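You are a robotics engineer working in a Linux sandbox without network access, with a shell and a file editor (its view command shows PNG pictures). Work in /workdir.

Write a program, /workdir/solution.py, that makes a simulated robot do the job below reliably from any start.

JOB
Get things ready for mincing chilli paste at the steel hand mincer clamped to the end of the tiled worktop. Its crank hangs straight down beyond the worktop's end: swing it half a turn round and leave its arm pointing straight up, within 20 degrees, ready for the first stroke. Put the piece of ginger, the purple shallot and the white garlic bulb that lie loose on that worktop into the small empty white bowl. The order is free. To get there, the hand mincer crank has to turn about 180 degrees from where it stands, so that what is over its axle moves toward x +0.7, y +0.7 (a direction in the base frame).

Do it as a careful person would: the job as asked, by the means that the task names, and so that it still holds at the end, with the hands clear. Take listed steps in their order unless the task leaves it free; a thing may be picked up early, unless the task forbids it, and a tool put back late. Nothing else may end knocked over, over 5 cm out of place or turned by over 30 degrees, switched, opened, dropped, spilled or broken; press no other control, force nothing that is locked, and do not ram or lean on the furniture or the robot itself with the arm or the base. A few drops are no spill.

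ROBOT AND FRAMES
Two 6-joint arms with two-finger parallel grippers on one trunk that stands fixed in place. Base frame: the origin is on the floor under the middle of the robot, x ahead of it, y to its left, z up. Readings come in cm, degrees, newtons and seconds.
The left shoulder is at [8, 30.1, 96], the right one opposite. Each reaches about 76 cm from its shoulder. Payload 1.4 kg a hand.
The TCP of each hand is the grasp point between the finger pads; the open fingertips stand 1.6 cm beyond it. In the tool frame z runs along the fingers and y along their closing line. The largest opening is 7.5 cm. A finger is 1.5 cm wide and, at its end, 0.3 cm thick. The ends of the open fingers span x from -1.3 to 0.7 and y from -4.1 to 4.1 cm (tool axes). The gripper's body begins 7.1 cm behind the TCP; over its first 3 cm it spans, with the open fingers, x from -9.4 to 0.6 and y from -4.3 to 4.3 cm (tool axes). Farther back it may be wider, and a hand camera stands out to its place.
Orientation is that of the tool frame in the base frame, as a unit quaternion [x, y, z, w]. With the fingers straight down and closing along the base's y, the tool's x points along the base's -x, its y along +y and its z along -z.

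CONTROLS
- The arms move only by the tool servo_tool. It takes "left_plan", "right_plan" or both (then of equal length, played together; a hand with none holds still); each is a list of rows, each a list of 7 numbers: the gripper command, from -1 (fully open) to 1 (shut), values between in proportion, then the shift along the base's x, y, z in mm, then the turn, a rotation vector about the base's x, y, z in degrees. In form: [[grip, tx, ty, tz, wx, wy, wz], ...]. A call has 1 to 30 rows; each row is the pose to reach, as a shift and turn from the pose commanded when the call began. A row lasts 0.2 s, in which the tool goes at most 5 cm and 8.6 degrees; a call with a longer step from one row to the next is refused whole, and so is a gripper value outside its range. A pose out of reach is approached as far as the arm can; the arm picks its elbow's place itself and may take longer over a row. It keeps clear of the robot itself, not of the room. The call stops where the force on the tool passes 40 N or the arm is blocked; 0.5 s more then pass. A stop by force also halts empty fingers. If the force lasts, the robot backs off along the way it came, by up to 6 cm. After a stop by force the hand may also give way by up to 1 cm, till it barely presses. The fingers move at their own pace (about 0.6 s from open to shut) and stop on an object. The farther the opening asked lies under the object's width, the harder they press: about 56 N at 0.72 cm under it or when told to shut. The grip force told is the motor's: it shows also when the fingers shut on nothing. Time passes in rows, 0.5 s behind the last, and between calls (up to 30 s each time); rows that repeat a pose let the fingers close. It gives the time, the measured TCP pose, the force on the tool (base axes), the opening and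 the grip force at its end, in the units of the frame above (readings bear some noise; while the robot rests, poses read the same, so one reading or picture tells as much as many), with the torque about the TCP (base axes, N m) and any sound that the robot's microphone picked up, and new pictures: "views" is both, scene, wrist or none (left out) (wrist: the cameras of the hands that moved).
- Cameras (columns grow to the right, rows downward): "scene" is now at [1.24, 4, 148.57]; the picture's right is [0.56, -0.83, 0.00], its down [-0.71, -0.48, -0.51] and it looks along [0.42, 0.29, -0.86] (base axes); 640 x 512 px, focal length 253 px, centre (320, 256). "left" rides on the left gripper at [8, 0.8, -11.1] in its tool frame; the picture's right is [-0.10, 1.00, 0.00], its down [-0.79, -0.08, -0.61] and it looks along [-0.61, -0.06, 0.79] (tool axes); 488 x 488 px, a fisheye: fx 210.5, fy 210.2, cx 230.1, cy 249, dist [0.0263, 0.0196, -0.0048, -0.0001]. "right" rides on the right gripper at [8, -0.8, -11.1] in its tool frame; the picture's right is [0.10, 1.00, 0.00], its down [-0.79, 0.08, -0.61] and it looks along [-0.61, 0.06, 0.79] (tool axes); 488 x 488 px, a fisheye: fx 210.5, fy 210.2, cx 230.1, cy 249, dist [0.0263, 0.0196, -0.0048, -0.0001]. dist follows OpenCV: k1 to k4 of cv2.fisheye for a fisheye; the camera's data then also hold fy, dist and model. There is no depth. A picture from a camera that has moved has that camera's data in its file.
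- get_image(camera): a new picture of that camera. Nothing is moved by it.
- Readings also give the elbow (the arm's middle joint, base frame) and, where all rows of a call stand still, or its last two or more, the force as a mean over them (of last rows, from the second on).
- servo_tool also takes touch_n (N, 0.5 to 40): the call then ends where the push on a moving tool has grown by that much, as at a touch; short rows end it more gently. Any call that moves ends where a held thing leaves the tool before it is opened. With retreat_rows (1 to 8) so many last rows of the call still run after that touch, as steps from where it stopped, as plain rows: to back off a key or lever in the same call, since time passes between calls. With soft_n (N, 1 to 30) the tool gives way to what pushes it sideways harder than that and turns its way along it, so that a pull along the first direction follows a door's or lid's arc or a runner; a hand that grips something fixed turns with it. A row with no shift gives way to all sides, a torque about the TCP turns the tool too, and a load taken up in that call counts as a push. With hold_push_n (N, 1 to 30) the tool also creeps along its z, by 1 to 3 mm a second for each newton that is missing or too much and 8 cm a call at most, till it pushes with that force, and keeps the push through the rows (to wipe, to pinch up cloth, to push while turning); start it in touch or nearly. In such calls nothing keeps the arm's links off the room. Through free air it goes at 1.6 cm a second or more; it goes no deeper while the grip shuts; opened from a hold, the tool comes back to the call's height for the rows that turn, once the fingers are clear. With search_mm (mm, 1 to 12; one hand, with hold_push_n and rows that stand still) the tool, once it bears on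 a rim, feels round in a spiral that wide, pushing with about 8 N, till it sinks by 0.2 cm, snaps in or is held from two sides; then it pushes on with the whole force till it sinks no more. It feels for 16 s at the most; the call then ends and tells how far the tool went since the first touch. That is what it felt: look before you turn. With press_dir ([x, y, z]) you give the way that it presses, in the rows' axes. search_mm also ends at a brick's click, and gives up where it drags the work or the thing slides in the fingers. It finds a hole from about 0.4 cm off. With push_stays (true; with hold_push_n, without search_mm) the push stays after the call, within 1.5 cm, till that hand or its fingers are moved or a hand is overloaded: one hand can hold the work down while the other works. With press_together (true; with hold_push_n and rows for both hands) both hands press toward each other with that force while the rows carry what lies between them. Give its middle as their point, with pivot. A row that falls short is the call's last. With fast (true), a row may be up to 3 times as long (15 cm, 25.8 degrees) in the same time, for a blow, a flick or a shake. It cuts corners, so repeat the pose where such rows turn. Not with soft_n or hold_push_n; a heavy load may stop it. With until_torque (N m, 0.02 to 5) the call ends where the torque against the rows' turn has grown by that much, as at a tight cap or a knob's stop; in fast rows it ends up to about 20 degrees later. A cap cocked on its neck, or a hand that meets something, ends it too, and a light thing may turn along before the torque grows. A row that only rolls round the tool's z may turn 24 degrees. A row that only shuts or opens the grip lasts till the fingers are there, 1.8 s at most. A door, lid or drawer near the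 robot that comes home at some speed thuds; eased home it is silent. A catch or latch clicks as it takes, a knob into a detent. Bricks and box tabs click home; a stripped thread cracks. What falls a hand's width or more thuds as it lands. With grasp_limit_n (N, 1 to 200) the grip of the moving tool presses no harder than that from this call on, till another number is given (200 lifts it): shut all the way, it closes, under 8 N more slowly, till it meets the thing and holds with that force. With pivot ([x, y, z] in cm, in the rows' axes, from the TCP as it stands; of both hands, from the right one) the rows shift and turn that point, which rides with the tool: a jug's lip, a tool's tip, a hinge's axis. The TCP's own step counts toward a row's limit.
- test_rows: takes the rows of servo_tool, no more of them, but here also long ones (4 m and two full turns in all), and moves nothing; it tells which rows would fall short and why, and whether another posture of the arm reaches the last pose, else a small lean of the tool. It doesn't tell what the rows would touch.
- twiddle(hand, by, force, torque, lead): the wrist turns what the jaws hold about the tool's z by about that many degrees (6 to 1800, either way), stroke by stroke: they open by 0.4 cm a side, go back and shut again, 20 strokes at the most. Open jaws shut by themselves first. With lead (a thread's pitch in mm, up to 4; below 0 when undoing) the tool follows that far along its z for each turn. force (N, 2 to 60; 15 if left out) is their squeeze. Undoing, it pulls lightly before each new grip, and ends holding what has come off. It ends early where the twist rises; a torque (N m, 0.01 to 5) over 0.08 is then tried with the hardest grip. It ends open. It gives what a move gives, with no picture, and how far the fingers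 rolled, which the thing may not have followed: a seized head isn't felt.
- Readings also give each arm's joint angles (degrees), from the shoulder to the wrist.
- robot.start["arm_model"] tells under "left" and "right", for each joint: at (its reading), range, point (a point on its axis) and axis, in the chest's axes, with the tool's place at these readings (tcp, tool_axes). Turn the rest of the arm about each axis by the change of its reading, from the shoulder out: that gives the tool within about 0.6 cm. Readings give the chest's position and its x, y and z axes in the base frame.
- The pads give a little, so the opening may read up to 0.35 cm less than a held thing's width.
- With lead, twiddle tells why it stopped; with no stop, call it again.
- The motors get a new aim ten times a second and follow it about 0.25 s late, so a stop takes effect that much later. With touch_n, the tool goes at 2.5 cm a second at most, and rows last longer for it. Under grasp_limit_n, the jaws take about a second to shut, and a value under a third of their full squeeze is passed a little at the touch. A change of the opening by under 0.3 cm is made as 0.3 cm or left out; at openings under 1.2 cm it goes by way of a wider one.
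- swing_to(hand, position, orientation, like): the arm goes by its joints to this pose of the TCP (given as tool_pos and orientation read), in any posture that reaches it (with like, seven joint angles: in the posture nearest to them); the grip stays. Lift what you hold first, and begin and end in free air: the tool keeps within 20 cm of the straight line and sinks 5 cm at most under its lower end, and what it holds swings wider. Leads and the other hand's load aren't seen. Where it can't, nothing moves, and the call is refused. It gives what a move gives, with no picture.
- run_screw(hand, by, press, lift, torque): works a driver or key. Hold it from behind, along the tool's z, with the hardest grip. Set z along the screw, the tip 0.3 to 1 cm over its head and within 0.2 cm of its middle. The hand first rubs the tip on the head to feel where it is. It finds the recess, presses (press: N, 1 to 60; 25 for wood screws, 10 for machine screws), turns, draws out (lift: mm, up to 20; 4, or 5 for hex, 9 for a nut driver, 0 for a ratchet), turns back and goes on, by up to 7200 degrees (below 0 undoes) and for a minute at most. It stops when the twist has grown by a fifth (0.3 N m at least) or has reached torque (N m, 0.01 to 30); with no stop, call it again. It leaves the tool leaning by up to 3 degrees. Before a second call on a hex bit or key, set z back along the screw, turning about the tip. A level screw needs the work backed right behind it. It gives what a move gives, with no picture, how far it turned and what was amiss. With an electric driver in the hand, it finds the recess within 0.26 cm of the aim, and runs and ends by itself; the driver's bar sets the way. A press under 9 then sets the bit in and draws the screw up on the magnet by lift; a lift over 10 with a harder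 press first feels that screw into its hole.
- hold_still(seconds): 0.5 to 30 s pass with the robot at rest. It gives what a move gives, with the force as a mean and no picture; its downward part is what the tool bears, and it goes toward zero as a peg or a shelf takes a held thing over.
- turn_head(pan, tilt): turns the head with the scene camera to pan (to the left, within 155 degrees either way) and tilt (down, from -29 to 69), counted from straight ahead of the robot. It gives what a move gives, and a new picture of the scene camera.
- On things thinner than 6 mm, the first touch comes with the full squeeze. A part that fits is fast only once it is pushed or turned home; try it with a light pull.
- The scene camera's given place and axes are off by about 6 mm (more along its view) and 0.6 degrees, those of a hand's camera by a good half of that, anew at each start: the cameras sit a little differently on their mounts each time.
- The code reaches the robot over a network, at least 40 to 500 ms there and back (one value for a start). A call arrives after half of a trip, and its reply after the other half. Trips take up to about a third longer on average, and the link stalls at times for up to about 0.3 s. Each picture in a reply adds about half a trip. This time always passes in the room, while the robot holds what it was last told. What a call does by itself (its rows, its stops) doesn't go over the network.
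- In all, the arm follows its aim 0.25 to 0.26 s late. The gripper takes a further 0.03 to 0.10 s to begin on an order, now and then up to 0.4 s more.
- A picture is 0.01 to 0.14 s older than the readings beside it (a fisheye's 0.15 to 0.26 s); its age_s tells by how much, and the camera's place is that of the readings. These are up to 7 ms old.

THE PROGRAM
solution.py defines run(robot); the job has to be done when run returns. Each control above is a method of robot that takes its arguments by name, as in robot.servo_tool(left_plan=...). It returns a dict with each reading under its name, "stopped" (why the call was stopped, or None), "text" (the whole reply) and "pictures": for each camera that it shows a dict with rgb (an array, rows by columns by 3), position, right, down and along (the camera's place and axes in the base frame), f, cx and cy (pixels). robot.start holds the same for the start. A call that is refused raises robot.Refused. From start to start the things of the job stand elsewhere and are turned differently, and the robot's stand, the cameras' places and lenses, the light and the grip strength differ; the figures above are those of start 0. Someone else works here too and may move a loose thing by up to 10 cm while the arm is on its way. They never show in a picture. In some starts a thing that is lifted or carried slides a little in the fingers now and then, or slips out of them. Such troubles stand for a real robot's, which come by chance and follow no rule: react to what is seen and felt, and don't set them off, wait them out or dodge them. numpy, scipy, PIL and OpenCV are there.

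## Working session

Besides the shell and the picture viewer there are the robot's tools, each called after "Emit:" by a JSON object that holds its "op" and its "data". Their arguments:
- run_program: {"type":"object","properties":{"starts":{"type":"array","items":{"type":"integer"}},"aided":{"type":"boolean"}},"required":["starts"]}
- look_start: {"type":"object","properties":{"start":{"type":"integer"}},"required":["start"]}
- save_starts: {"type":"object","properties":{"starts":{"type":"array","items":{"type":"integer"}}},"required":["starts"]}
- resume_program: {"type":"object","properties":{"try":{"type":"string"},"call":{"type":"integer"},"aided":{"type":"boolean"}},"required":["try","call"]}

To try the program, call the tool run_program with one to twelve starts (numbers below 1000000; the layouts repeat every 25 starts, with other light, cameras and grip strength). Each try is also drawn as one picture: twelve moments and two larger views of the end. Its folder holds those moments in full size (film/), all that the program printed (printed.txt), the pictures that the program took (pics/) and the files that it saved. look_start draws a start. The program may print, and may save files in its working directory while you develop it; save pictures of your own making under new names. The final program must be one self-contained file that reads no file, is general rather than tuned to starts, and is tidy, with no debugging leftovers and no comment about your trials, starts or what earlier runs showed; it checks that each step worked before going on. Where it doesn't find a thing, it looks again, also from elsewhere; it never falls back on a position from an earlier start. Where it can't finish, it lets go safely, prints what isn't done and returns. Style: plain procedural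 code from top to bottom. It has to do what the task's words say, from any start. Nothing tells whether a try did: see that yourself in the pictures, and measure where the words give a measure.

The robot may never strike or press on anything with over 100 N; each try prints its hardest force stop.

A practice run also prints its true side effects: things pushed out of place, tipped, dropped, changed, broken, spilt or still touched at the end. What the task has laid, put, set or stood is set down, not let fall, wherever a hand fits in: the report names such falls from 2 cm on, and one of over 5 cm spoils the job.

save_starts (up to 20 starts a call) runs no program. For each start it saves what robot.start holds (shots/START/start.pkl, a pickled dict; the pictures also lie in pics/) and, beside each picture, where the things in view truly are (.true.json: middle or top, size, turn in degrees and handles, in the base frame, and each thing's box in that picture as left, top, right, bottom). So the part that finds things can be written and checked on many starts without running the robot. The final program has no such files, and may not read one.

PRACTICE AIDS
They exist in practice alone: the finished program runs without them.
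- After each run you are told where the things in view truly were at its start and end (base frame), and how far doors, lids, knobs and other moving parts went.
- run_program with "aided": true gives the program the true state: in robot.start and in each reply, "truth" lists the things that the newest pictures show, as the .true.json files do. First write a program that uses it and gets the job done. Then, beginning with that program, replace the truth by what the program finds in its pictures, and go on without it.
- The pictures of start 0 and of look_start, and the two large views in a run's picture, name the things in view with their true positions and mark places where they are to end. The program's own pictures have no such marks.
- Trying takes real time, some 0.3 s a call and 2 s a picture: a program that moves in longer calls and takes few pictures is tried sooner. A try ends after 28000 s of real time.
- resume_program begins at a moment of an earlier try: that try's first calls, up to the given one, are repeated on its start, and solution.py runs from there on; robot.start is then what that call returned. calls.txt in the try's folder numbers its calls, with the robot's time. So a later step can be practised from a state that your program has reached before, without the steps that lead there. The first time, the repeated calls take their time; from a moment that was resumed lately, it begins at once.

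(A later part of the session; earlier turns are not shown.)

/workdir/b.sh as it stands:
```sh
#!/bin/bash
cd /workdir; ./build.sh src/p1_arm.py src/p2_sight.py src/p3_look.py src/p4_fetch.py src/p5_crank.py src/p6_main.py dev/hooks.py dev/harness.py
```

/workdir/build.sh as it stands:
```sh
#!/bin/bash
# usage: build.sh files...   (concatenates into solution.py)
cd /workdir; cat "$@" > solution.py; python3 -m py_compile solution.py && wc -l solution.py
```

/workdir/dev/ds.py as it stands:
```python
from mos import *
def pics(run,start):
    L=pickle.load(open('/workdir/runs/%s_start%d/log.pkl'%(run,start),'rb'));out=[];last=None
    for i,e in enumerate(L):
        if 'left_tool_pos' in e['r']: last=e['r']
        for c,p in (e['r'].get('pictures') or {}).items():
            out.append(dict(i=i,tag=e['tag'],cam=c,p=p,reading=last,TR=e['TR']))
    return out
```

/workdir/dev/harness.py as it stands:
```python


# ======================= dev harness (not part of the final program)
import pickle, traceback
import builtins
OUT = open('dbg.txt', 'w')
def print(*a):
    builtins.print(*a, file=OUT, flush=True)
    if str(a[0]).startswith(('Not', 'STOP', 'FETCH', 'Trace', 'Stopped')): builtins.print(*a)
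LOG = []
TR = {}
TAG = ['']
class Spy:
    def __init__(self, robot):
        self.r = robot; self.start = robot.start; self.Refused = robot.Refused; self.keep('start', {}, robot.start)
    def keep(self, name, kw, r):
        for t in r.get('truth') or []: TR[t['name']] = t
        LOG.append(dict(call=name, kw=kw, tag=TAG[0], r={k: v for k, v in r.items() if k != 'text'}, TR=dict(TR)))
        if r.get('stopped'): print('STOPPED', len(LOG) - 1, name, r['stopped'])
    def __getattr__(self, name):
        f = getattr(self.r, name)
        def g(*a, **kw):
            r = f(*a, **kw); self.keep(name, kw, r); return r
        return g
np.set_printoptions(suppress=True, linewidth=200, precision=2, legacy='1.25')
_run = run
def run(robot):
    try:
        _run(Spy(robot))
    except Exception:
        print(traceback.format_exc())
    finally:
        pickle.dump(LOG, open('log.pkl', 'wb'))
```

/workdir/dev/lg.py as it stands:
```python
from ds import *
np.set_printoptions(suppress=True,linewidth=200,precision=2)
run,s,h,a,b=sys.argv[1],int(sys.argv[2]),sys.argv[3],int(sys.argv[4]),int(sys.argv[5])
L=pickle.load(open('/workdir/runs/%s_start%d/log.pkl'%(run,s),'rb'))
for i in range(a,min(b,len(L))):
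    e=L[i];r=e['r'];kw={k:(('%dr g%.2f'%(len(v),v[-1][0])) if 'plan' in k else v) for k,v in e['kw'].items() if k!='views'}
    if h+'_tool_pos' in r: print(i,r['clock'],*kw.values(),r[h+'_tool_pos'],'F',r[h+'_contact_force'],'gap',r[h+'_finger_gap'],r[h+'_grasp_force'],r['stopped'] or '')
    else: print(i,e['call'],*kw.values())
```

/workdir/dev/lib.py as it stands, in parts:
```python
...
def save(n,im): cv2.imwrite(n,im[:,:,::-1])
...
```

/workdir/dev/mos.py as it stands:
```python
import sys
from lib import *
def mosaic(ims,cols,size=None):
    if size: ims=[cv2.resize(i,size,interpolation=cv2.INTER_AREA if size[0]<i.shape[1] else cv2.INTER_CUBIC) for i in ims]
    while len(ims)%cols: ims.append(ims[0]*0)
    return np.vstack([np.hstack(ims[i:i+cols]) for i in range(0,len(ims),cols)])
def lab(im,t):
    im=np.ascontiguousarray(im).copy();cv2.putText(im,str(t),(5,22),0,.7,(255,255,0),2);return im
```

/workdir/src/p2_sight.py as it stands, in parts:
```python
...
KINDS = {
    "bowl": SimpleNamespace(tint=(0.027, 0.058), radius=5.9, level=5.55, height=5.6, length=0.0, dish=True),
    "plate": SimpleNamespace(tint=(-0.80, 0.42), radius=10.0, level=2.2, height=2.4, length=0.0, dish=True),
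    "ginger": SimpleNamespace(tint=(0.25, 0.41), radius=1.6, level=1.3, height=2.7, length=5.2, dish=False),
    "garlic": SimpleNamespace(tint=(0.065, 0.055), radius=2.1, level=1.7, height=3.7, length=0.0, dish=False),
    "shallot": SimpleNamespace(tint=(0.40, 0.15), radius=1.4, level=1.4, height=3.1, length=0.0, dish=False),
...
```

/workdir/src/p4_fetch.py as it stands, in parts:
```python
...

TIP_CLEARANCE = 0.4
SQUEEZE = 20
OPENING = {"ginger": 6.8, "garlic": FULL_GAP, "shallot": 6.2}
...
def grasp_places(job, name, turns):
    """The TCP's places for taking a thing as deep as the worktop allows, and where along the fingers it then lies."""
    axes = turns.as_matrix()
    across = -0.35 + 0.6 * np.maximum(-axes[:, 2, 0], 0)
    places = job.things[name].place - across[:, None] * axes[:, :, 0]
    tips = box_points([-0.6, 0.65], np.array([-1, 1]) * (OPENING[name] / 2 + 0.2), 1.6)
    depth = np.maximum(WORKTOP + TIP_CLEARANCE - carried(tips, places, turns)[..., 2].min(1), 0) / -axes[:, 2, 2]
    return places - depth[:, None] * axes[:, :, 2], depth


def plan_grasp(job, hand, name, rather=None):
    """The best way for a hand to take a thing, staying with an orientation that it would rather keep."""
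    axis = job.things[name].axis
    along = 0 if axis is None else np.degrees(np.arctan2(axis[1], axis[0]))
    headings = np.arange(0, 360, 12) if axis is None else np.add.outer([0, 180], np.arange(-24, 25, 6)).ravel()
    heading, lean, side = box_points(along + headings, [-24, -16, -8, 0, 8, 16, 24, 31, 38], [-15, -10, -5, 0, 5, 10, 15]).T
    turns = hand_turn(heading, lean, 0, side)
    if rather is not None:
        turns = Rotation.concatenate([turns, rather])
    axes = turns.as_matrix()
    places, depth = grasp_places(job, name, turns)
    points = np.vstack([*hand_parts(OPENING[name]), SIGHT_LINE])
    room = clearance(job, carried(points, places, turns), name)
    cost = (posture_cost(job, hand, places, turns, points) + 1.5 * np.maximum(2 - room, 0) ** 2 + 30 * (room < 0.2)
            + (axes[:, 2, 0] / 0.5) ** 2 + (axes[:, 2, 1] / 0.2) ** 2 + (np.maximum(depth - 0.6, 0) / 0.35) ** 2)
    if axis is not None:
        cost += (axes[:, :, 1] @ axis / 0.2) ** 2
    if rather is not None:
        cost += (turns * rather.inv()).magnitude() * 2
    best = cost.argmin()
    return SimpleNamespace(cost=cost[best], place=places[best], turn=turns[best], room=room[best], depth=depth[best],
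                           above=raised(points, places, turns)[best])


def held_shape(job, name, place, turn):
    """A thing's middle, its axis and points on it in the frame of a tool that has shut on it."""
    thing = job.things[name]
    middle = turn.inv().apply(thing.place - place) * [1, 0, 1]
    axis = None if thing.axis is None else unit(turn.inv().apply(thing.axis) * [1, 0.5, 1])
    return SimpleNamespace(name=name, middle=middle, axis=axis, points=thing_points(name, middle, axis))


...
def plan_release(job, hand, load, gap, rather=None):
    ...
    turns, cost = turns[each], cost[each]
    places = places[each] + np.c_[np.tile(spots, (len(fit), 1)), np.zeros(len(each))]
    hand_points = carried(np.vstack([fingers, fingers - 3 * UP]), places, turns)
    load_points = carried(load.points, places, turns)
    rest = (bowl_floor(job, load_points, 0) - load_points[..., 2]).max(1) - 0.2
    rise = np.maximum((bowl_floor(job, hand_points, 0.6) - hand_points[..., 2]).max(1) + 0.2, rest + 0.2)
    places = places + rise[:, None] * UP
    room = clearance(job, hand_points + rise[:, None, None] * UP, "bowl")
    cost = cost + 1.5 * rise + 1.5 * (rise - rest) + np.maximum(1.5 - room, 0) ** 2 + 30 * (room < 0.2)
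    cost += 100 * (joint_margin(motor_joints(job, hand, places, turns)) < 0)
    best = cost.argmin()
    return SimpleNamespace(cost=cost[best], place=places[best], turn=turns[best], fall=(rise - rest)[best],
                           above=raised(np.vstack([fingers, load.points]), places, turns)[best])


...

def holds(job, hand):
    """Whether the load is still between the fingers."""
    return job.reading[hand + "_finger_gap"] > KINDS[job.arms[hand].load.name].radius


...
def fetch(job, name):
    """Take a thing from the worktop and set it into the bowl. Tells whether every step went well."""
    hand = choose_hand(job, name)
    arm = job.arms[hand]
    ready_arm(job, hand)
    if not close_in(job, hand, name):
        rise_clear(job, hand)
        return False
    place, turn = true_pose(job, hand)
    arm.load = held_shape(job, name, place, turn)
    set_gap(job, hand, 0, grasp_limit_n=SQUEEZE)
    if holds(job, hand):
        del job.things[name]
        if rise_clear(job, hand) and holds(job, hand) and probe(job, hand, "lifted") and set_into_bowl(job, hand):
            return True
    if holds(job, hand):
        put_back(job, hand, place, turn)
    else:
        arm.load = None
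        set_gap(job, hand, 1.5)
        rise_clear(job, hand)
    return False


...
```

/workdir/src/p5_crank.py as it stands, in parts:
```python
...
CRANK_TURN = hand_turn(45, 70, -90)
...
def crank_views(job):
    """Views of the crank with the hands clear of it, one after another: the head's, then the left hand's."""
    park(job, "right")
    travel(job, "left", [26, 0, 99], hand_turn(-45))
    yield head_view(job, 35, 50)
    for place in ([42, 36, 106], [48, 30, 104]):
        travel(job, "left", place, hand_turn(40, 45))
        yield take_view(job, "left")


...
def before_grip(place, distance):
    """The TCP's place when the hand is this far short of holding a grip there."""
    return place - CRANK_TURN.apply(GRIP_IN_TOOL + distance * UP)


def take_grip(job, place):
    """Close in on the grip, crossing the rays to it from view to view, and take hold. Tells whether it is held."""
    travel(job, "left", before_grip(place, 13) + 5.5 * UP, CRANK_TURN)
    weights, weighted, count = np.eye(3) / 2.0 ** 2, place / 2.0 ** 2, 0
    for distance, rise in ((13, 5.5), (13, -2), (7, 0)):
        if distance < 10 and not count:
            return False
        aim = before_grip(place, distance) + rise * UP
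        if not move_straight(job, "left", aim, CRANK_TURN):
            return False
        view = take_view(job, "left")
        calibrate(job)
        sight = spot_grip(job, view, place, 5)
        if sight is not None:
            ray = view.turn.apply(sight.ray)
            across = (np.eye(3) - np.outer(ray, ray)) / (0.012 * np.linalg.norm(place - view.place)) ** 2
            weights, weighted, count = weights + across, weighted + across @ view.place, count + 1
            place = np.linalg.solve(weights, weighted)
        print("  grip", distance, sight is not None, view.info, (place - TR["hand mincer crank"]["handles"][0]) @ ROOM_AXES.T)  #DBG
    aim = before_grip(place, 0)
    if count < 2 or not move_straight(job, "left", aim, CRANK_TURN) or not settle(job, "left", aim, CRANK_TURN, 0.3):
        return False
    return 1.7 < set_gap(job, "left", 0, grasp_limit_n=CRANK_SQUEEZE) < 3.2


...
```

Emit:
{"op": "resume_program", "data": {"try": "018_start7", "call": 144, "aided": true}}

```text
start 7: the program ran to its end; ended at 252 s after 2 calls; force stops 0; side effects: none; picture: runs/019_start7/film.png
truly, at the start (base frame, cm): hand mincer crank middle [61.9, 49.8, 79.6], turned to 0.0 degrees (shut 0.0, open 360.0); ginger middle [51.8, 17.5, 75.2], turned 103.0 degrees; sauce bowl middle [57.7, -9.6, 76.7], turned 39.0 degrees; shallot middle [47.2, -2.4, 75.4], turned 54.0 degrees; garlic middle [49.8, 5.7, 75.8], turned 87.0 degrees; chilli middle [56.8, 24.9, 74.5], turned 165.0 degrees; chilli middle [57.1, 30.3, 74.4], turned 6.0 degrees; chilli middle [62.0, 34.5, 74.5], turned -109.0 degrees
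truly, at the end (base frame, cm): hand mincer crank middle [61.9, 49.8, 79.6], turned to 0.0 degrees (shut 0.0, open 360.0); ginger middle [59.3, -10.6, 76.7], turned -122.0 degrees; sauce bowl middle [57.7, -9.6, 76.7], turned 39.0 degrees; shallot middle [58.8, -6.5, 76.9], turned -9.0 degrees; garlic middle [55.6, -8.8, 77.3], turned 23.0 degrees; chilli middle [56.8, 24.9, 74.5], turned 165.0 degrees; chilli middle [57.1, 30.3, 74.4], turned 6.0 degrees
truly, parts that move: hand mincer crank turns from 0 (shut) to 360 (open) degrees: 0 at the start, 0 to 0 on the way, 0 at the end; dry goods cupboard left door turns from 0 (shut) to 105 (open) degrees: 0 at the start, 0 to 0 on the way, 0 at the end
left hand would fall short: row 11, 12, 13, 14 (row 11: joint 4 at its end (1 is at the shoulder); short by 2.7 cm and 4.0 degrees; no clear posture reaches the last pose from here; it does with the tool turned by [0.0, -15.0, -1.0] degrees about the base axes)
clock: 251.6
left_tool_pos: [31.24, 12.02, 100.48]
left_orientation: [0.253, 0.967, 0.004, -0.025]
left_contact_force: [-2.7, 3.4, -1.2]
left_torque: [0.01, 0.03, -0.08]
left_finger_gap: 7.46
left_grasp_force: 0.1
left_joint angles: [34.5, 21.3, 0.0, 74.0, 87.5, 89.5, 5.1]
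left_elbow: [15.61, 23.42, 120.6]
left hand out of reach, approached as far as the arm can: row 10 (row 10: joint 4 at its end (1 is at the shoulder); short by 1.0 cm and 1.0 degrees)
right_tool_pos: [26.07, -34.5, 99.34]
right_orientation: [0.005, 1.0, -0.009, -0.005]
right_contact_force: [3.0, 0.3, 2.1]
right_torque: [0.01, -0.01, -0.05]
right_finger_gap: 7.49
right_grasp_force: 0.0
right_joint angles: [-9.8, -4.6, 0.0, 106.1, 79.0, 91.2, -9.1]
right_elbow: [5.91, -29.99, 122.3]
left joints allow a turn about the tool's z of: [130.0, -110.0]
chest position: [-0.0, 0.01, 96.02]
chest axes: [[1.0, 0.0, 0.0], [0.0, 1.0, 0.0], [0.0, 0.0, 1.0]]
head pan, tilt: [-5.1, 57.9]
```

```bash
cd /workdir/dev; python3 lg.py 018 7 left 174 196; grep "^crank\|grip" ../runs/018_start[12345]/dbg.txt | cut -c9-420
```

```text
174 304.2 6r g-1.00 [65.03, 52.65, 75.55] F [-6.6, -2.0, 5.0] gap 7.46 0.1 
175 305.5 2r g-1.00 [64.1, 53.01, 74.5] F [2.5, 0.2, 0.0] gap 7.46 0.1 
176 306.9 2r g-1.00 [63.71, 52.67, 73.87] F [-1.0, -0.8, -0.5] gap 7.46 0.0 
177 308.1 2r g-1.00 [63.87, 52.78, 74.34] F [2.8, 0.6, -2.7] gap 7.46 0.1 
178 309.4 2r g-1.00 [64.02, 52.79, 74.73] F [4.1, 2.0, -5.0] gap 7.46 0.1 
179 314.9 4r g1.00 6 [64.11, 52.8, 74.83] F [0.0, -0.3, 0.2] gap 2.08 6.2 
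180 316.6 4r g1.00 [63.74, 52.09, 74.84] F [2.1, 2.9, 0.0] gap 2.08 6.5 
181 318.0 2r g1.00 [63.24, 51.47, 74.83] F [1.5, 4.0, -0.2] gap 2.08 5.0 
182 319.3 2r g1.00 [62.59, 50.7, 74.94] F [2.9, 4.6, -1.1] gap 2.05 5.4 
183 320.6 2r g1.00 [62.0, 49.91, 75.18] F [3.6, 4.9, -2.0] gap 2.05 4.9 
184 321.9 2r g1.00 [61.42, 49.1, 75.54] F [3.3, 5.5, -4.5] gap 2.08 5.0 
185 323.4 3r g1.00 [60.84, 48.26, 76.0] F [1.2, 4.8, -4.8] gap 2.08 5.6 
186 325.0 3r g1.00 [60.25, 47.37, 76.63] F [1.0, 5.7, -6.2] gap 2.08 5.9 
187 326.5 3r g1.00 [59.63, 46.53, 77.41] F [-0.2, 5.0, -6.6] gap 2.08 6.2 
188 328.0 3r g1.00 [59.05, 45.8, 78.28] F [1.4, 2.2, -10.5] gap 2.08 6.3 
189 329.4 2r g1.00 [58.52, 45.3, 79.12] F [-0.9, 1.9, -9.6] gap 2.11 7.2 
190 330.7 2r g1.00 [58.13, 44.82, 79.93] F [-1.5, 1.2, -9.8] gap 2.11 6.7 
191 332.0 2r g1.00 [57.8, 44.42, 80.95] F [-0.4, 0.5, -9.7] gap 2.08 6.4 
192 333.3 2r g1.00 [57.74, 44.1, 82.51] F [-5.9, -1.1, -5.9] gap 2.05 5.1 
193 334.6 2r g1.00 [58.3, 44.3, 85.95] F [-3.5, -0.7, -6.1] gap 2.08 5.8 
194 336.3 4r g1.00 [59.07, 45.07, 89.53] F [-1.7, -0.8, -6.7] gap 2.08 5.9 
195 338.2 5r g1.00 [60.05, 46.13, 92.38] F [0.5, -1.7, -6.2] gap 2.05 4.0 
018_start1/dbg.txt:  grip 13 False (1.16, 0.15) [ 1.62 -1.19  0.  ]
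018_start1/dbg.txt:  grip 13 True (0.75, 0.0) [ 1.39 -0.66  0.01]
018_start1/dbg.txt:  grip 7 True (0.76, 0.0) [ 1.52 -0.64 -0.03]
018_start1/dbg.txt:crank 181.4 seen 181 true 179.2 7(7):2.0/1.6 15(15):2.4/1.6 22(22):2.7/1.6 29(29):3.4/1.5 36(36):4.4/1.4 43(43):5.2/1.3 50(50):5.6/1.2 57(57):5.9/1.1 64(64):6.2/1.0 71(71):6.4/0.9 80(79):6.5/0.9 93(92):6.5/1.2 106(105):5.8/1.1 118(117):5.3/0.9 128(127):4.9/0.9 138(137):4.6/0.9 147(146):4.3/0.8 155(154):4.2/0.6 162(161):4.3/0.5 169(168):4.5/0.6 178(175):4.8/0.5 181(179):4.6/0.6
018_start2/dbg.txt:  grip 13 False (0.79, 0.16) [-0.67 -0.64  0.  ]
018_start2/dbg.txt:  grip 13 True (0.69, 0.0) [-1.49  1.04  0.36]
018_start2/dbg.txt:  grip 7 True (0.61, 0.0) [-1.21  0.96  0.3 ]
018_start2/dbg.txt:crank 180.9 seen 174 true 175.3 7(7):2.0/-1.2 14(15):2.6/-1.2 22(22):3.6/-1.2 30(29):4.1/-1.1 38(37):3.5/-1.2 46(44):3.5/-1.2 53(51):3.8/-1.2 60(58):3.9/-1.3 66(64):4.3/-1.4 73(70):4.6/-1.5 80(78):4.8/-1.6 88(85):5.0/-1.7 97(94):5.0/-1.7 106(103):4.8/-1.8 114(111):4.7/-1.9 124(120):4.7/-2.0 132(129):4.5/-2.0 140(136):4.5/-1.9 149(145):4.5/-2.1 155(151):4.5/-2.2 162(158):4.7/-2.3 170(165):5.
018_start3/dbg.txt:  grip 13 False (1.16, 0.16) [ 0.81 -0.43  0.  ]
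018_start3/dbg.txt:  grip 13 True (0.86, 0.0) [0.44 0.57 0.58]
018_start3/dbg.txt:  grip 7 True (1.39, 0.0) [0.65 0.55 0.51]
018_start3/dbg.txt:crank 180.6 seen 182 true 181.8 8(8):2.0/0.6 16(16):2.2/0.6 23(23):2.0/0.6 30(30):3.0/0.5 37(37):4.0/0.3 43(44):5.2/0.2 50(50):5.9/0.1 57(58):6.3/-0.1 65(65):6.6/-0.2 72(73):6.7/-0.4 82(83):6.8/-0.2 97(98):6.5/0.0 111(112):5.6/0.0 123(124):4.9/0.0 131(133):4.6/-0.0 140(141):4.5/-0.0 146(147):4.5/-0.1 153(154):4.7/-0.1 160(161):5.0/-0.2 166(168):5.2/-0.1 174(175):5.7/-0.1 181(181):6.1/-0.0
018_start4/dbg.txt:  grip 13 False (0.86, 0.13) [-0.17 -0.56  0.  ]
018_start4/dbg.txt:  grip 13 True (0.79, 0.0) [-0.68  0.66  0.58]
018_start4/dbg.txt:  grip 7 True (0.66, 0.0) [-0.15  0.73  0.5 ]
018_start4/dbg.txt:crank 181.1 seen 178 true 178.1 7(7):2.0/-0.0 14(14):2.5/-0.0 22(22):3.4/0.0 29(28):3.7/0.0 36(35):4.5/-0.0 43(42):5.1/-0.2 50(49):5.5/-0.2 58(56):5.9/-0.4 64(63):6.1/-0.6 72(70):6.3/-0.6 81(79):6.4/-0.6 93(92):6.3/-0.3 106(104):5.7/-0.4 117(116):5.2/-0.5 127(125):4.8/-0.6 136(134):4.6/-0.5 144(142):4.5/-0.5 152(150):4.5/-0.7 160(158):4.5/-0.8 168(166):4.5/-0.9 175(173):4.6/-0.9 181(178):4.
018_start5/dbg.txt:  grip 13 False (1.18, 0.16) [1.02 0.06 0.  ]
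018_start5/dbg.txt:  grip 13 True (0.76, 0.0) [0.42 1.35 0.28]
018_start5/dbg.txt:  grip 7 True (0.69, 0.0) [0.6  1.28 0.19]
018_start5/dbg.txt:crank 181.3 seen 178 true 177.9 8(8):2.0/0.6 15(16):2.3/0.7 23(23):2.8/0.6 30(30):3.3/0.5 38(37):4.1/0.6 45(44):4.0/0.4 52(51):4.5/0.3 59(58):5.0/0.2 66(65):5.2/0.1 74(72):5.4/0.0 82(81):5.4/-0.0 93(92):5.4/0.0 103(101):5.1/-0.1 112(110):4.8/-0.2 121(119):4.7/-0.3 129(127):4.6/-0.2 137(135):4.6/-0.2 145(143):4.6/-0.3 152(151):4.6/-0.5 159(157):4.7/-0.5 166(163):5.0/-0.5 172(170):5.5/-0.4 17
```

```bash
cd /workdir/dev; python3 -c "
from ds import *
ims=[]
for s in (1,3,7):
  D=[d for d in pics('018',s) if d['cam']=='left'][-3:]
  ims+=[lab(d['p']['rgb'][60:400,60:400],d['i']) for d in D]
save('/tmp/a.png',mosaic(ims,3))
"
```

```text
(no output)
```

View /tmp/a.png

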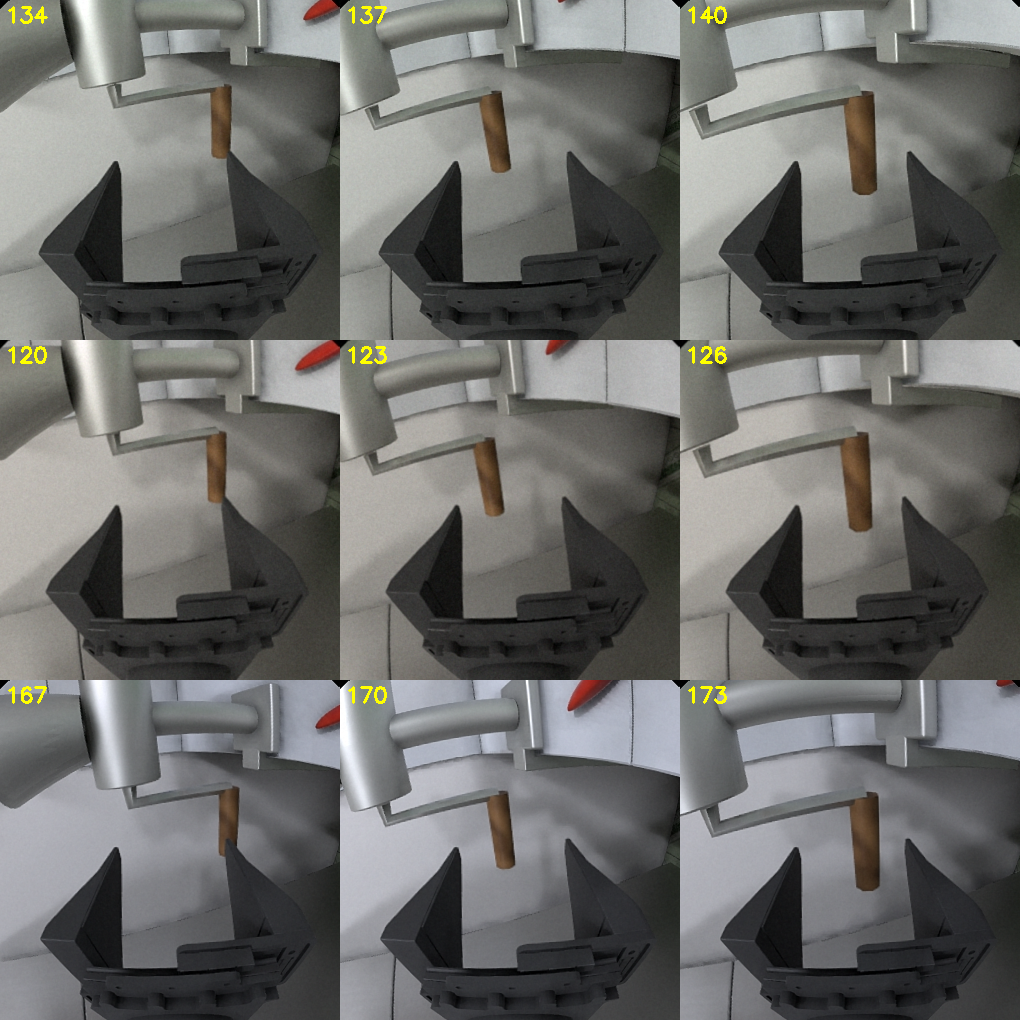

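```bash
cd /workdir; cat > dev/sub.py <<'E'
def sub(p,a,b):
    p='/workdir/'+p;s=open(p).read(); assert s.count(a)==1,(p,a,s.count(a)); open(p,'w').write(s.replace(a,b))
def between(p,a,b,new):
    p='/workdir/'+p;s=open(p).read();i=s.index(a);j=s.index(b,i) if b else len(s);open(p,'w').write(s[:i]+new+s[j:])
P1,P2,P3,P4,P5,P6=['src/p%s.py'%n for n in('1_arm','2_sight','3_look','4_fetch','5_crank','6_main')]
E
cd dev; python3 - <<'E'
from sub import *
sub(P1,'''        if job.reading["stopped"]:
''','''        if job.reading["stopped"] or "out of reach" in job.reading["text"]:
''')
sub(P3,'''PARKED = {"left": ([28.0, 37.0, 99.0], 15), "right": ([26.0, -35.0, 99.0], 0)}''','''PARKED = {"left": ([31.0, 37.5, 99.0], 15), "right": ([29.0, -35.0, 99.0], 0)}''')
sub(P3,"travel(job, hand, place, hand_turn(heading))","travel(job, hand, place, hand_turn(heading, 12))")
sub(P3,'''    return play(job, hand, motor_joints(job, hand, places + rise[:, None] * UP, turns), pace=2.8)
''','''    arrived = play(job, hand, motor_joints(job, hand, places + rise[:, None] * UP, turns), pace=2.8)
    return arrived and np.linalg.norm(true_pose(job, hand)[0] - places[-1] - rise[-1] * UP) < 3
''')
sub(P5,'''travel(job, "left", [26, 0, 99], hand_turn(-45))''','''travel(job, "left", [29, -2, 98], hand_turn(-45, 15))''')
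sub(P5,'''    travel(job, "left", before_grip(place, 13) + 5.5 * UP, CRANK_TURN)
''','''    if not travel(job, "left", before_grip(place, 18) + 6 * UP, CRANK_TURN):
        return False
''')
sub(P5,"((13, 5.5), (13, -2), (7, 0))","((18, 6), (13, -2), (7, 0))")
sub(P3,"sight.score > 0.55","sight.score > 0.6")
sub(P4,"TIP_CLEARANCE = 0.4\n",'''TIP_CLEARANCE = {"ginger": 0.45, "garlic": 0.8, "shallot": 0.5}\n''')
sub(P4,"WORKTOP + TIP_CLEARANCE -","WORKTOP + TIP_CLEARANCE[name] -")
sub(P4,"depth - 0.6, 0","depth - 0.7, 0")
sub(P4,"cost = cost + 1.5 * rise + 1.5 * (rise - rest) + np.maximum(1.5 - room, 0) ** 2 + 30 * (room < 0.2)\n    cost += 100","cost = cost + 1.5 * rise + rest + 2 * np.maximum(rise - rest - 1.2, 0) ** 2 + np.maximum(1.5 - room, 0) ** 2\n    cost += 30 * (room < 0.2) + 100")
sub(P4,'''def holds(job, hand):''','''def shut_on(job, hand, name):
    """Shut the fingers on a thing, and again a little higher where a fingertip catches on the worktop's edge."""
    for _ in range(3):
        place, turn = true_pose(job, hand)
        if set_gap(job, hand, 0, grasp_limit_n=SQUEEZE) < 2 * KINDS[name].radius + 1.3:
            job.arms[hand].load = held_shape(job, name, place, turn)
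            return
        print("  CAUGHT", name)  #DBG
        set_gap(job, hand, OPENING[name])
        settle(job, hand, place + 0.4 * UP, turn)


def holds(job, hand):''')
sub(P4,'''    """Whether the load is still between the fingers."""
    return job.reading[hand + "_finger_gap"] > KINDS[job.arms[hand].load.name].radius
''','''    """Whether a load is between the fingers."""
    load = job.arms[hand].load
    return load is not None and job.reading[hand + "_finger_gap"] > KINDS[load.name].radius
''')
sub(P4,'''    arm.load = held_shape(job, name, place, turn)
    set_gap(job, hand, 0, grasp_limit_n=SQUEEZE)
''','''    shut_on(job, hand, name)
''')
sub(P4,'''        set_gap(job, hand, 1.5)
''','''        set_gap(job, hand, job.reading[hand + "_finger_gap"] + 1.5)
''')
sub('dev/harness.py',"r={k: v for k, v in r.items() if k != 'text'}","r=dict(r)")
sub('dev/harness.py',"        if r.get('stopped'):","        if 'out of reach' in r.get('text', ''): print('STOP-REACH', len(LOG) - 1, [l for l in r['text'].split('\\n') if 'out of reach' in l])\n        if r.get('stopped'):")
E
cd ..; ./b.sh; python3 - <<'E'
exec(open('/workdir/src/p1_arm.py').read())
for h,p,t in (('left',[31,37.5,99],hand_turn(15,12)),('right',[29,-35,99],hand_turn(0,12)),('left',[29,-2,98],hand_turn(-45,15)),('left',[42,36,106],hand_turn(40,45)),('left',[48,30,104],hand_turn(40,45))):
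    print(joints_for(h,np.array(p,float),t).round())
E
python3 -c "
import pickle;s=pickle.load(open('/workdir/shots/0/start.pkl','rb'));print([j['range'] for j in s['arm_model']['left']['joints']] if 'joints' in s['arm_model']['left'] else s['arm_model']['left'])"
```

```text
1302 solution.py
[ 17.  -4. 105.  67.   0.   2.]
[-12.  -9. 110.  68.  -2. -12.]
[-54.  23.  76.  66.  -2.  -9.]
[  1.  -4.  98.  48. -27. -30.]
[ -9.  10.  86.  50. -32. -39.]
{'at': [-2.86, -10.26, 0.0, 112.83, 77.77, 89.71, -3.35], 'range': [[-148.0, 173.0], [-88.0, 118.0], [0.0, 0.0], [2.0, 175.0], [-88.0, 88.0], [2.0, 178.0], [-118.0, 118.0]], 'point': [[6.0, 30.0, -4.09], [8.0, 30.1, 0.0], [8.0, 30.1, 0.0], [3.3, 29.86, 25.98], [28.49, 31.12, 26.5], [32.39, 31.32, 19.07], [28.42, 31.1, 15.57]], 'axis': [[0.0, 0.0, -1.0], [-0.0499, 0.9988, 0.0], [0.0, 0.0, 0.0], [-0.0499, 0.9988, 0.0], [-0.0499, 0.9988, 0.0], [0.9987, 0.0499, -0.0061], [0.0059, 0.0054, 1.0]], 'slides': [False, False, False, False, False, False, False], 'tcp': [23.95, 31.07, 2.5], 'tool_axes': [[-0.9999, 0.0085, 0.0058], [0.0085, 1.0, -0.0054], [-0.0059, -0.0054, -1.0]]}
```

Emit:
{"op": "run_program", "data": {"starts": [7,8,9,10,11,12,13,14], "aided": true}}

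```text
start 7: the program ran to its end; ended at 486 s after 264 calls; force stops 0; side effects: none; picture: runs/020_start7/film.png
truly, at the start (base frame, cm): hand mincer crank middle [61.9, 49.8, 79.6], turned to 0.0 degrees (shut 0.0, open 360.0); ginger middle [51.8, 17.5, 75.2], turned 103.0 degrees; sauce bowl middle [57.7, -9.6, 76.7], turned 39.0 degrees; shallot middle [47.2, -2.4, 75.4], turned 54.0 degrees; garlic middle [49.8, 5.7, 75.8], turned 87.0 degrees; chilli middle [56.8, 24.9, 74.5], turned 165.0 degrees; chilli middle [57.1, 30.3, 74.4], turned 6.0 degrees; chilli middle [62.0, 34.5, 74.5], turned -109.0 degrees
truly, at the end (base frame, cm): hand mincer crank middle [61.8, 49.7, 97.3], turned to 178.9 degrees (shut 0.0, open 360.0); ginger middle [57.9, -12.1, 76.9], turned -165.0 degrees; sauce bowl middle [57.6, -9.9, 76.7], turned 33.0 degrees; shallot middle [54.6, -9.4, 76.8], turned -77.0 degrees; garlic middle [58.6, -8.2, 77.2], turned 115.0 degrees; chilli middle [57.1, 30.3, 74.4], turned 6.0 degrees; chilli middle [56.8, 24.9, 74.5], turned 165.0 degrees; chilli middle [62.0, 34.5, 74.5], turned -109.0 degrees
truly, parts that move: hand mincer crank turns from 0 (shut) to 360 (open) degrees: 0 at the start, 0 to 178.9 on the way, 178.9 at the end; dry goods cupboard left door turns from 0 (shut) to 105 (open) degrees: 0 at the start, 0 to 0 on the way, 0 at the end
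FETCH FAILED ginger
FETCH FAILED ginger
FETCH FAILED ginger
FETCH FAILED ginger
FETCH FAILED ginger
FETCH FAILED ginger
FETCH FAILED ginger

start 8: the program ran to its end; ended at 346 s after 180 calls; force stops 0; side effects: none; picture: runs/020_start8/film.png
truly, at the start (base frame, cm): hand mincer crank middle [61.9, 49.8, 79.6], turned to 0.0 degrees (shut 0.0, open 360.0); ginger middle [43.2, 12.0, 75.2], turned -127.0 degrees; sauce bowl middle [60.9, 3.6, 76.7], turned 50.0 degrees; shallot middle [48.6, 9.2, 75.4], turned -71.0 degrees; garlic middle [48.6, -1.1, 75.8], turned 167.0 degrees; chilli middle [57.1, 30.3, 74.4], turned 6.0 degrees; chilli middle [56.8, 24.9, 74.5], turned 165.0 degrees; chilli middle [62.0, 34.5, 74.5], turned -109.0 degrees; chilli middle [66.7, 23.7, 75.2], turned -150.0 degrees; chilli middle [69.1, 22.8, 75.3], turned 40.0 degrees
truly, at the end (base frame, cm): hand mincer crank middle [61.7, 49.5, 97.3], turned to 177.4 degrees (shut 0.0, open 360.0); ginger middle [60.6, 5.6, 76.9], turned 171.0 degrees; sauce bowl middle [60.7, 3.6, 76.7], turned 44.0 degrees; shallot middle [58.1, 2.1, 76.8], turned -118.0 degrees; garlic middle [61.9, 1.7, 77.3], turned -140.0 degrees; chilli middle [57.1, 30.3, 74.4], turned 6.0 degrees; chilli middle [56.8, 24.9, 74.5], turned 165.0 degrees; chilli middle [62.0, 34.5, 74.5], turned -109.0 degrees; chilli middle [66.7, 23.7, 75.2], turned -150.0 degrees
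truly, parts that move: hand mincer crank turns from 0 (shut) to 360 (open) degrees: 0 at the start, 0 to 177.4 on the way, 177.4 at the end

start 9: the program ran to its end; ended at 287 s after 181 calls; force stops 0; side effects: none; picture: runs/020_start9/film.png
truly, at the start (base frame, cm): hand mincer crank middle [61.9, 49.8, 79.6], turned to 0.0 degrees (shut 0.0, open 360.0); ginger middle [49.0, 15.5, 75.2], turned 174.0 degrees; sauce bowl middle [61.0, -0.8, 76.7], turned 80.0 degrees; shallot middle [39.3, 7.6, 75.4], turned 99.0 degrees; garlic middle [44.9, 0.5, 75.8], turned 108.0 degrees; chilli middle [56.8, 24.9, 74.5], turned 165.0 degrees; chilli middle [57.1, 30.3, 74.4], turned 6.0 degrees; chilli middle [62.0, 34.5, 74.5], turned -109.0 degrees; chilli middle [66.7, 23.7, 75.2], turned -150.0 degrees
truly, at the end (base frame, cm): hand mincer crank middle [61.8, 49.7, 97.3], turned to 179.0 degrees (shut 0.0, open 360.0); ginger middle [62.2, -1.9, 76.7], turned -137.0 degrees; sauce bowl middle [60.8, -0.6, 76.7], turned 88.0 degrees; shallot middle [58.0, -1.5, 76.7], turned 33.0 degrees; garlic middle [59.2, 1.5, 77.3], turned -138.0 degrees; chilli middle [57.1, 30.3, 74.4], turned 6.0 degrees; chilli middle [56.8, 24.9, 74.5], turned 165.0 degrees; chilli middle [62.0, 34.5, 74.5], turned -109.0 degrees
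truly, parts that move: hand mincer crank turns from 0 (shut) to 360 (open) degrees: 0 at the start, 0 to 179.1 on the way, 179 at the end; dry goods cupboard left door turns from 0 (shut) to 105 (open) degrees: 0 at the start, 0 to 0 on the way, 0 at the end

start 10: the program ran to its end; ended at 511 s after 270 calls; force stops 0; side effects: none; picture: runs/020_start10/film.png
truly, at the start (base frame, cm): hand mincer crank middle [65.5, 53.3, 79.6], turned to 0.0 degrees (shut 0.0, open 360.0); ginger middle [58.2, 13.5, 75.2], turned 138.0 degrees; sauce bowl middle [67.0, -1.2, 76.7], turned 110.0 degrees; shallot middle [49.3, 12.4, 75.4], turned 89.0 degrees; garlic middle [43.2, 6.7, 75.8], turned -143.0 degrees; chilli middle [60.3, 28.5, 74.5], turned 165.0 degrees; chilli middle [60.7, 33.8, 74.4], turned 6.0 degrees; chilli middle [65.6, 38.0, 74.5], turned -109.0 degrees
truly, at the end (base frame, cm): hand mincer crank middle [65.4, 53.3, 97.3], turned to 179.6 degrees (shut 0.0, open 360.0); ginger middle [68.1, -1.7, 76.9], turned -122.0 degrees; sauce bowl middle [66.9, -1.0, 76.7], turned 113.0 degrees; shallot middle [70.3, -3.1, 78.8], turned -24.0 degrees; garlic middle [65.7, 1.3, 77.3], turned 26.0 degrees; chilli middle [60.7, 33.8, 74.4], turned 6.0 degrees; chilli middle [60.3, 28.5, 74.5], turned 165.0 degrees; chilli middle [65.6, 38.0, 74.5], turned -109.0 degrees
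truly, parts that move: hand mincer crank turns from 0 (shut) to 360 (open) degrees: 0 at the start, 0 to 179.6 on the way, 179.6 at the end
FETCH FAILED shallot
FETCH FAILED shallot
FETCH FAILED shallot
FETCH FAILED shallot
FETCH FAILED shallot
FETCH FAILED garlic
FETCH FAILED garlic
Not done: the garlic is not in the bowl.
Not done: the shallot is not in the bowl.

start 11: the program ran to its end; ended at 243 s after 175 calls; force stops 0; side effects: none; picture: runs/020_start11/film.png
truly, at the start (base frame, cm): hand mincer crank middle [65.5, 53.3, 79.6], turned to 0.0 degrees (shut 0.0, open 360.0); ginger middle [54.1, 21.2, 75.2], turned -153.0 degrees; sauce bowl middle [65.0, 2.6, 76.7], turned -154.0 degrees; shallot middle [47.9, 13.7, 75.4], turned -14.0 degrees; garlic middle [46.2, 5.9, 75.8], turned 85.0 degrees; chilli middle [60.3, 28.5, 74.5], turned 165.0 degrees; chilli middle [60.7, 33.8, 74.4], turned 6.0 degrees
truly, at the end (base frame, cm): hand mincer crank middle [65.6, 53.4, 97.3], turned to 180.8 degrees (shut 0.0, open 360.0); ginger middle [64.6, 0.3, 76.7], turned -153.0 degrees; sauce bowl middle [63.8, 2.1, 76.7], turned -162.0 degrees; shallot middle [61.9, 2.6, 76.7], turned -176.0 degrees; garlic middle [64.7, 4.5, 77.3], turned -26.0 degrees; chilli middle [60.7, 33.8, 74.4], turned 6.0 degrees; chilli middle [60.3, 28.5, 74.5], turned 165.0 degrees; chilli middle [65.6, 38.0, 74.5], turned -109.0 degrees
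truly, parts that move: hand mincer crank turns from 0 (shut) to 360 (open) degrees: 0 at the start, 0 to 180.8 on the way, 180.8 at the end

start 12: the program ran to its end; ended at 325 s after 202 calls; force stops 1, the hardest at 40 N; side effects: none; picture: runs/020_start12/film.png
truly, at the start (base frame, cm): hand mincer crank middle [69.0, 49.8, 79.6], turned to 0.0 degrees (shut 0.0, open 360.0); ginger middle [56.3, 13.6, 75.2], turned 91.0 degrees; sauce bowl middle [66.5, 1.1, 76.7], turned -123.0 degrees; shallot middle [47.3, 7.2, 75.4], turned 137.0 degrees; garlic middle [56.9, -6.6, 75.8], turned -155.0 degrees; chilli middle [63.8, 24.9, 74.5], turned 165.0 degrees; chilli middle [64.2, 30.3, 74.4], turned 6.0 degrees
truly, at the end (base frame, cm): hand mincer crank middle [68.6, 49.4, 97.3], turned to 176.6 degrees (shut 0.0, open 360.0); ginger middle [68.0, 0.0, 76.7], turned 56.0 degrees; sauce bowl middle [66.4, 1.0, 76.7], turned -125.0 degrees; shallot middle [64.5, 0.2, 76.8], turned 63.0 degrees; garlic middle [65.6, 3.5, 77.4], turned -149.0 degrees; chilli middle [64.2, 30.3, 74.4], turned 6.0 degrees; chilli middle [63.8, 24.9, 74.5], turned 165.0 degrees; chilli middle [69.1, 34.5, 74.5], turned -109.0 degrees
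truly, parts that move: hand mincer crank turns from 0 (shut) to 360 (open) degrees: 0 at the start, 0 to 176.6 on the way, 176.6 at the end; dry goods cupboard left door turns from 0 (shut) to 105 (open) degrees: 0 at the start, 0 to 0 on the way, 0 at the end
STOPPED 72 servo_tool stopped in row 2 (right hand): the force on the tool passed its limit at 40 N (the readings are from after the stop); the commanded pose is now the measured one
FETCH FAILED garlic
STOPPED 182 servo_tool stopped in row 3 (left hand): the arm was blocked (hand on something outside); the commanded pose is now the measured one
STOPPED 183 servo_tool stopped in row 9 (left hand): the arm was blocked (hand on something outside); the commanded pose is now the measured one
STOPPED 184 servo_tool stopped in row 10 (left hand): the arm was blocked (hand on something outside); the commanded pose is now the measured one
STOPPED 185 servo_tool stopped in row 10 (left hand): the arm was blocked (hand on something outside); the commanded pose is now the measured one
STOPPED 186 servo_tool stopped in row 10 (left hand): the arm was blocked (hand on something outside); the commanded pose is now the measured one
STOPPED 187 servo_tool stopped in row 10 (left hand): the arm was blocked (hand on something outside); the commanded pose is now the measured one
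STOPPED 188 servo_tool stopped in row 9 (left hand): the arm was blocked (hand on something outside); the commanded pose is now the measured one
STOPPED 189 servo_tool stopped in row 9 (left hand): the arm was blocked (hand on something outside); the commanded pose is now the measured one
STOPPED 190 servo_tool stopped in row 8 (left hand): the arm was blocked (hand on something outside); the commanded pose is now the measured one

start 13: the program ran to its end; ended at 312 s after 180 calls; force stops 0; side effects: none; picture: runs/020_start13/film.png
truly, at the start (base frame, cm): hand mincer crank middle [61.9, 49.8, 79.6], turned to 0.0 degrees (shut 0.0, open 360.0); ginger middle [51.8, 16.3, 75.2], turned -166.0 degrees; sauce bowl middle [63.1, -4.7, 76.7], turned 173.0 degrees; shallot middle [46.1, 8.4, 75.4], turned 34.0 degrees; garlic middle [48.1, -1.3, 75.8], turned 46.0 degrees; chilli middle [56.8, 24.9, 74.5], turned 165.0 degrees; chilli middle [57.1, 30.3, 74.4], turned 6.0 degrees; chilli middle [62.0, 34.5, 74.5], turned -109.0 degrees; chilli middle [66.7, 23.7, 75.2], turned -150.0 degrees; chilli middle [69.1, 22.8, 75.3], turned 40.0 degrees
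truly, at the end (base frame, cm): hand mincer crank middle [62.0, 49.8, 97.3], turned to 180.4 degrees (shut 0.0, open 360.0); ginger middle [63.6, -5.8, 76.7], turned 46.0 degrees; sauce bowl middle [62.9, -4.9, 76.7], turned 169.0 degrees; shallot middle [63.3, -2.2, 76.7], turned 71.0 degrees; garlic middle [60.4, -3.9, 77.5], turned -129.0 degrees; chilli middle [57.1, 30.3, 74.4], turned 6.0 degrees; chilli middle [56.8, 24.9, 74.5], turned 165.0 degrees; chilli middle [62.0, 34.5, 74.5], turned -109.0 degrees
truly, parts that move: hand mincer crank turns from 0 (shut) to 360 (open) degrees: 0 at the start, 0 to 180.4 on the way, 180.4 at the end; dry goods cupboard left door turns from 0 (shut) to 105 (open) degrees: 0 at the start, 0 to 0 on the way, 0 at the end

start 14: the program ran to its end; ended at 320 s after 221 calls; force stops 0; side effects: none; picture: runs/020_start14/film.png
truly, at the start (base frame, cm): hand mincer crank middle [69.0, 49.8, 79.6], turned to 0.0 degrees (shut 0.0, open 360.0); ginger middle [49.1, 5.5, 75.2], turned -140.0 degrees; sauce bowl middle [67.7, 0.2, 76.7], turned 123.0 degrees; shallot middle [61.6, 11.8, 75.4], turned 80.0 degrees; garlic middle [58.2, -7.4, 75.8], turned -87.0 degrees
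truly, at the end (base frame, cm): hand mincer crank middle [68.9, 49.7, 97.3], turned to 179.5 degrees (shut 0.0, open 360.0); ginger middle [66.5, -0.3, 76.9], turned 157.0 degrees; sauce bowl middle [67.0, 0.4, 76.7], turned 127.0 degrees; shallot middle [66.7, -3.3, 78.0], turned -5.0 degrees; garlic middle [68.6, 2.6, 77.5], turned 85.0 degrees; chilli middle [64.2, 30.3, 74.4], turned 6.0 degrees; chilli middle [63.8, 24.9, 74.5], turned 165.0 degrees; chilli middle [69.1, 34.5, 74.5], turned -109.0 degrees
truly, parts that move: hand mincer crank turns from 0 (shut) to 360 (open) degrees: 0 at the start, 0 to 179.5 on the way, 179.5 at the end
FETCH FAILED ginger
```

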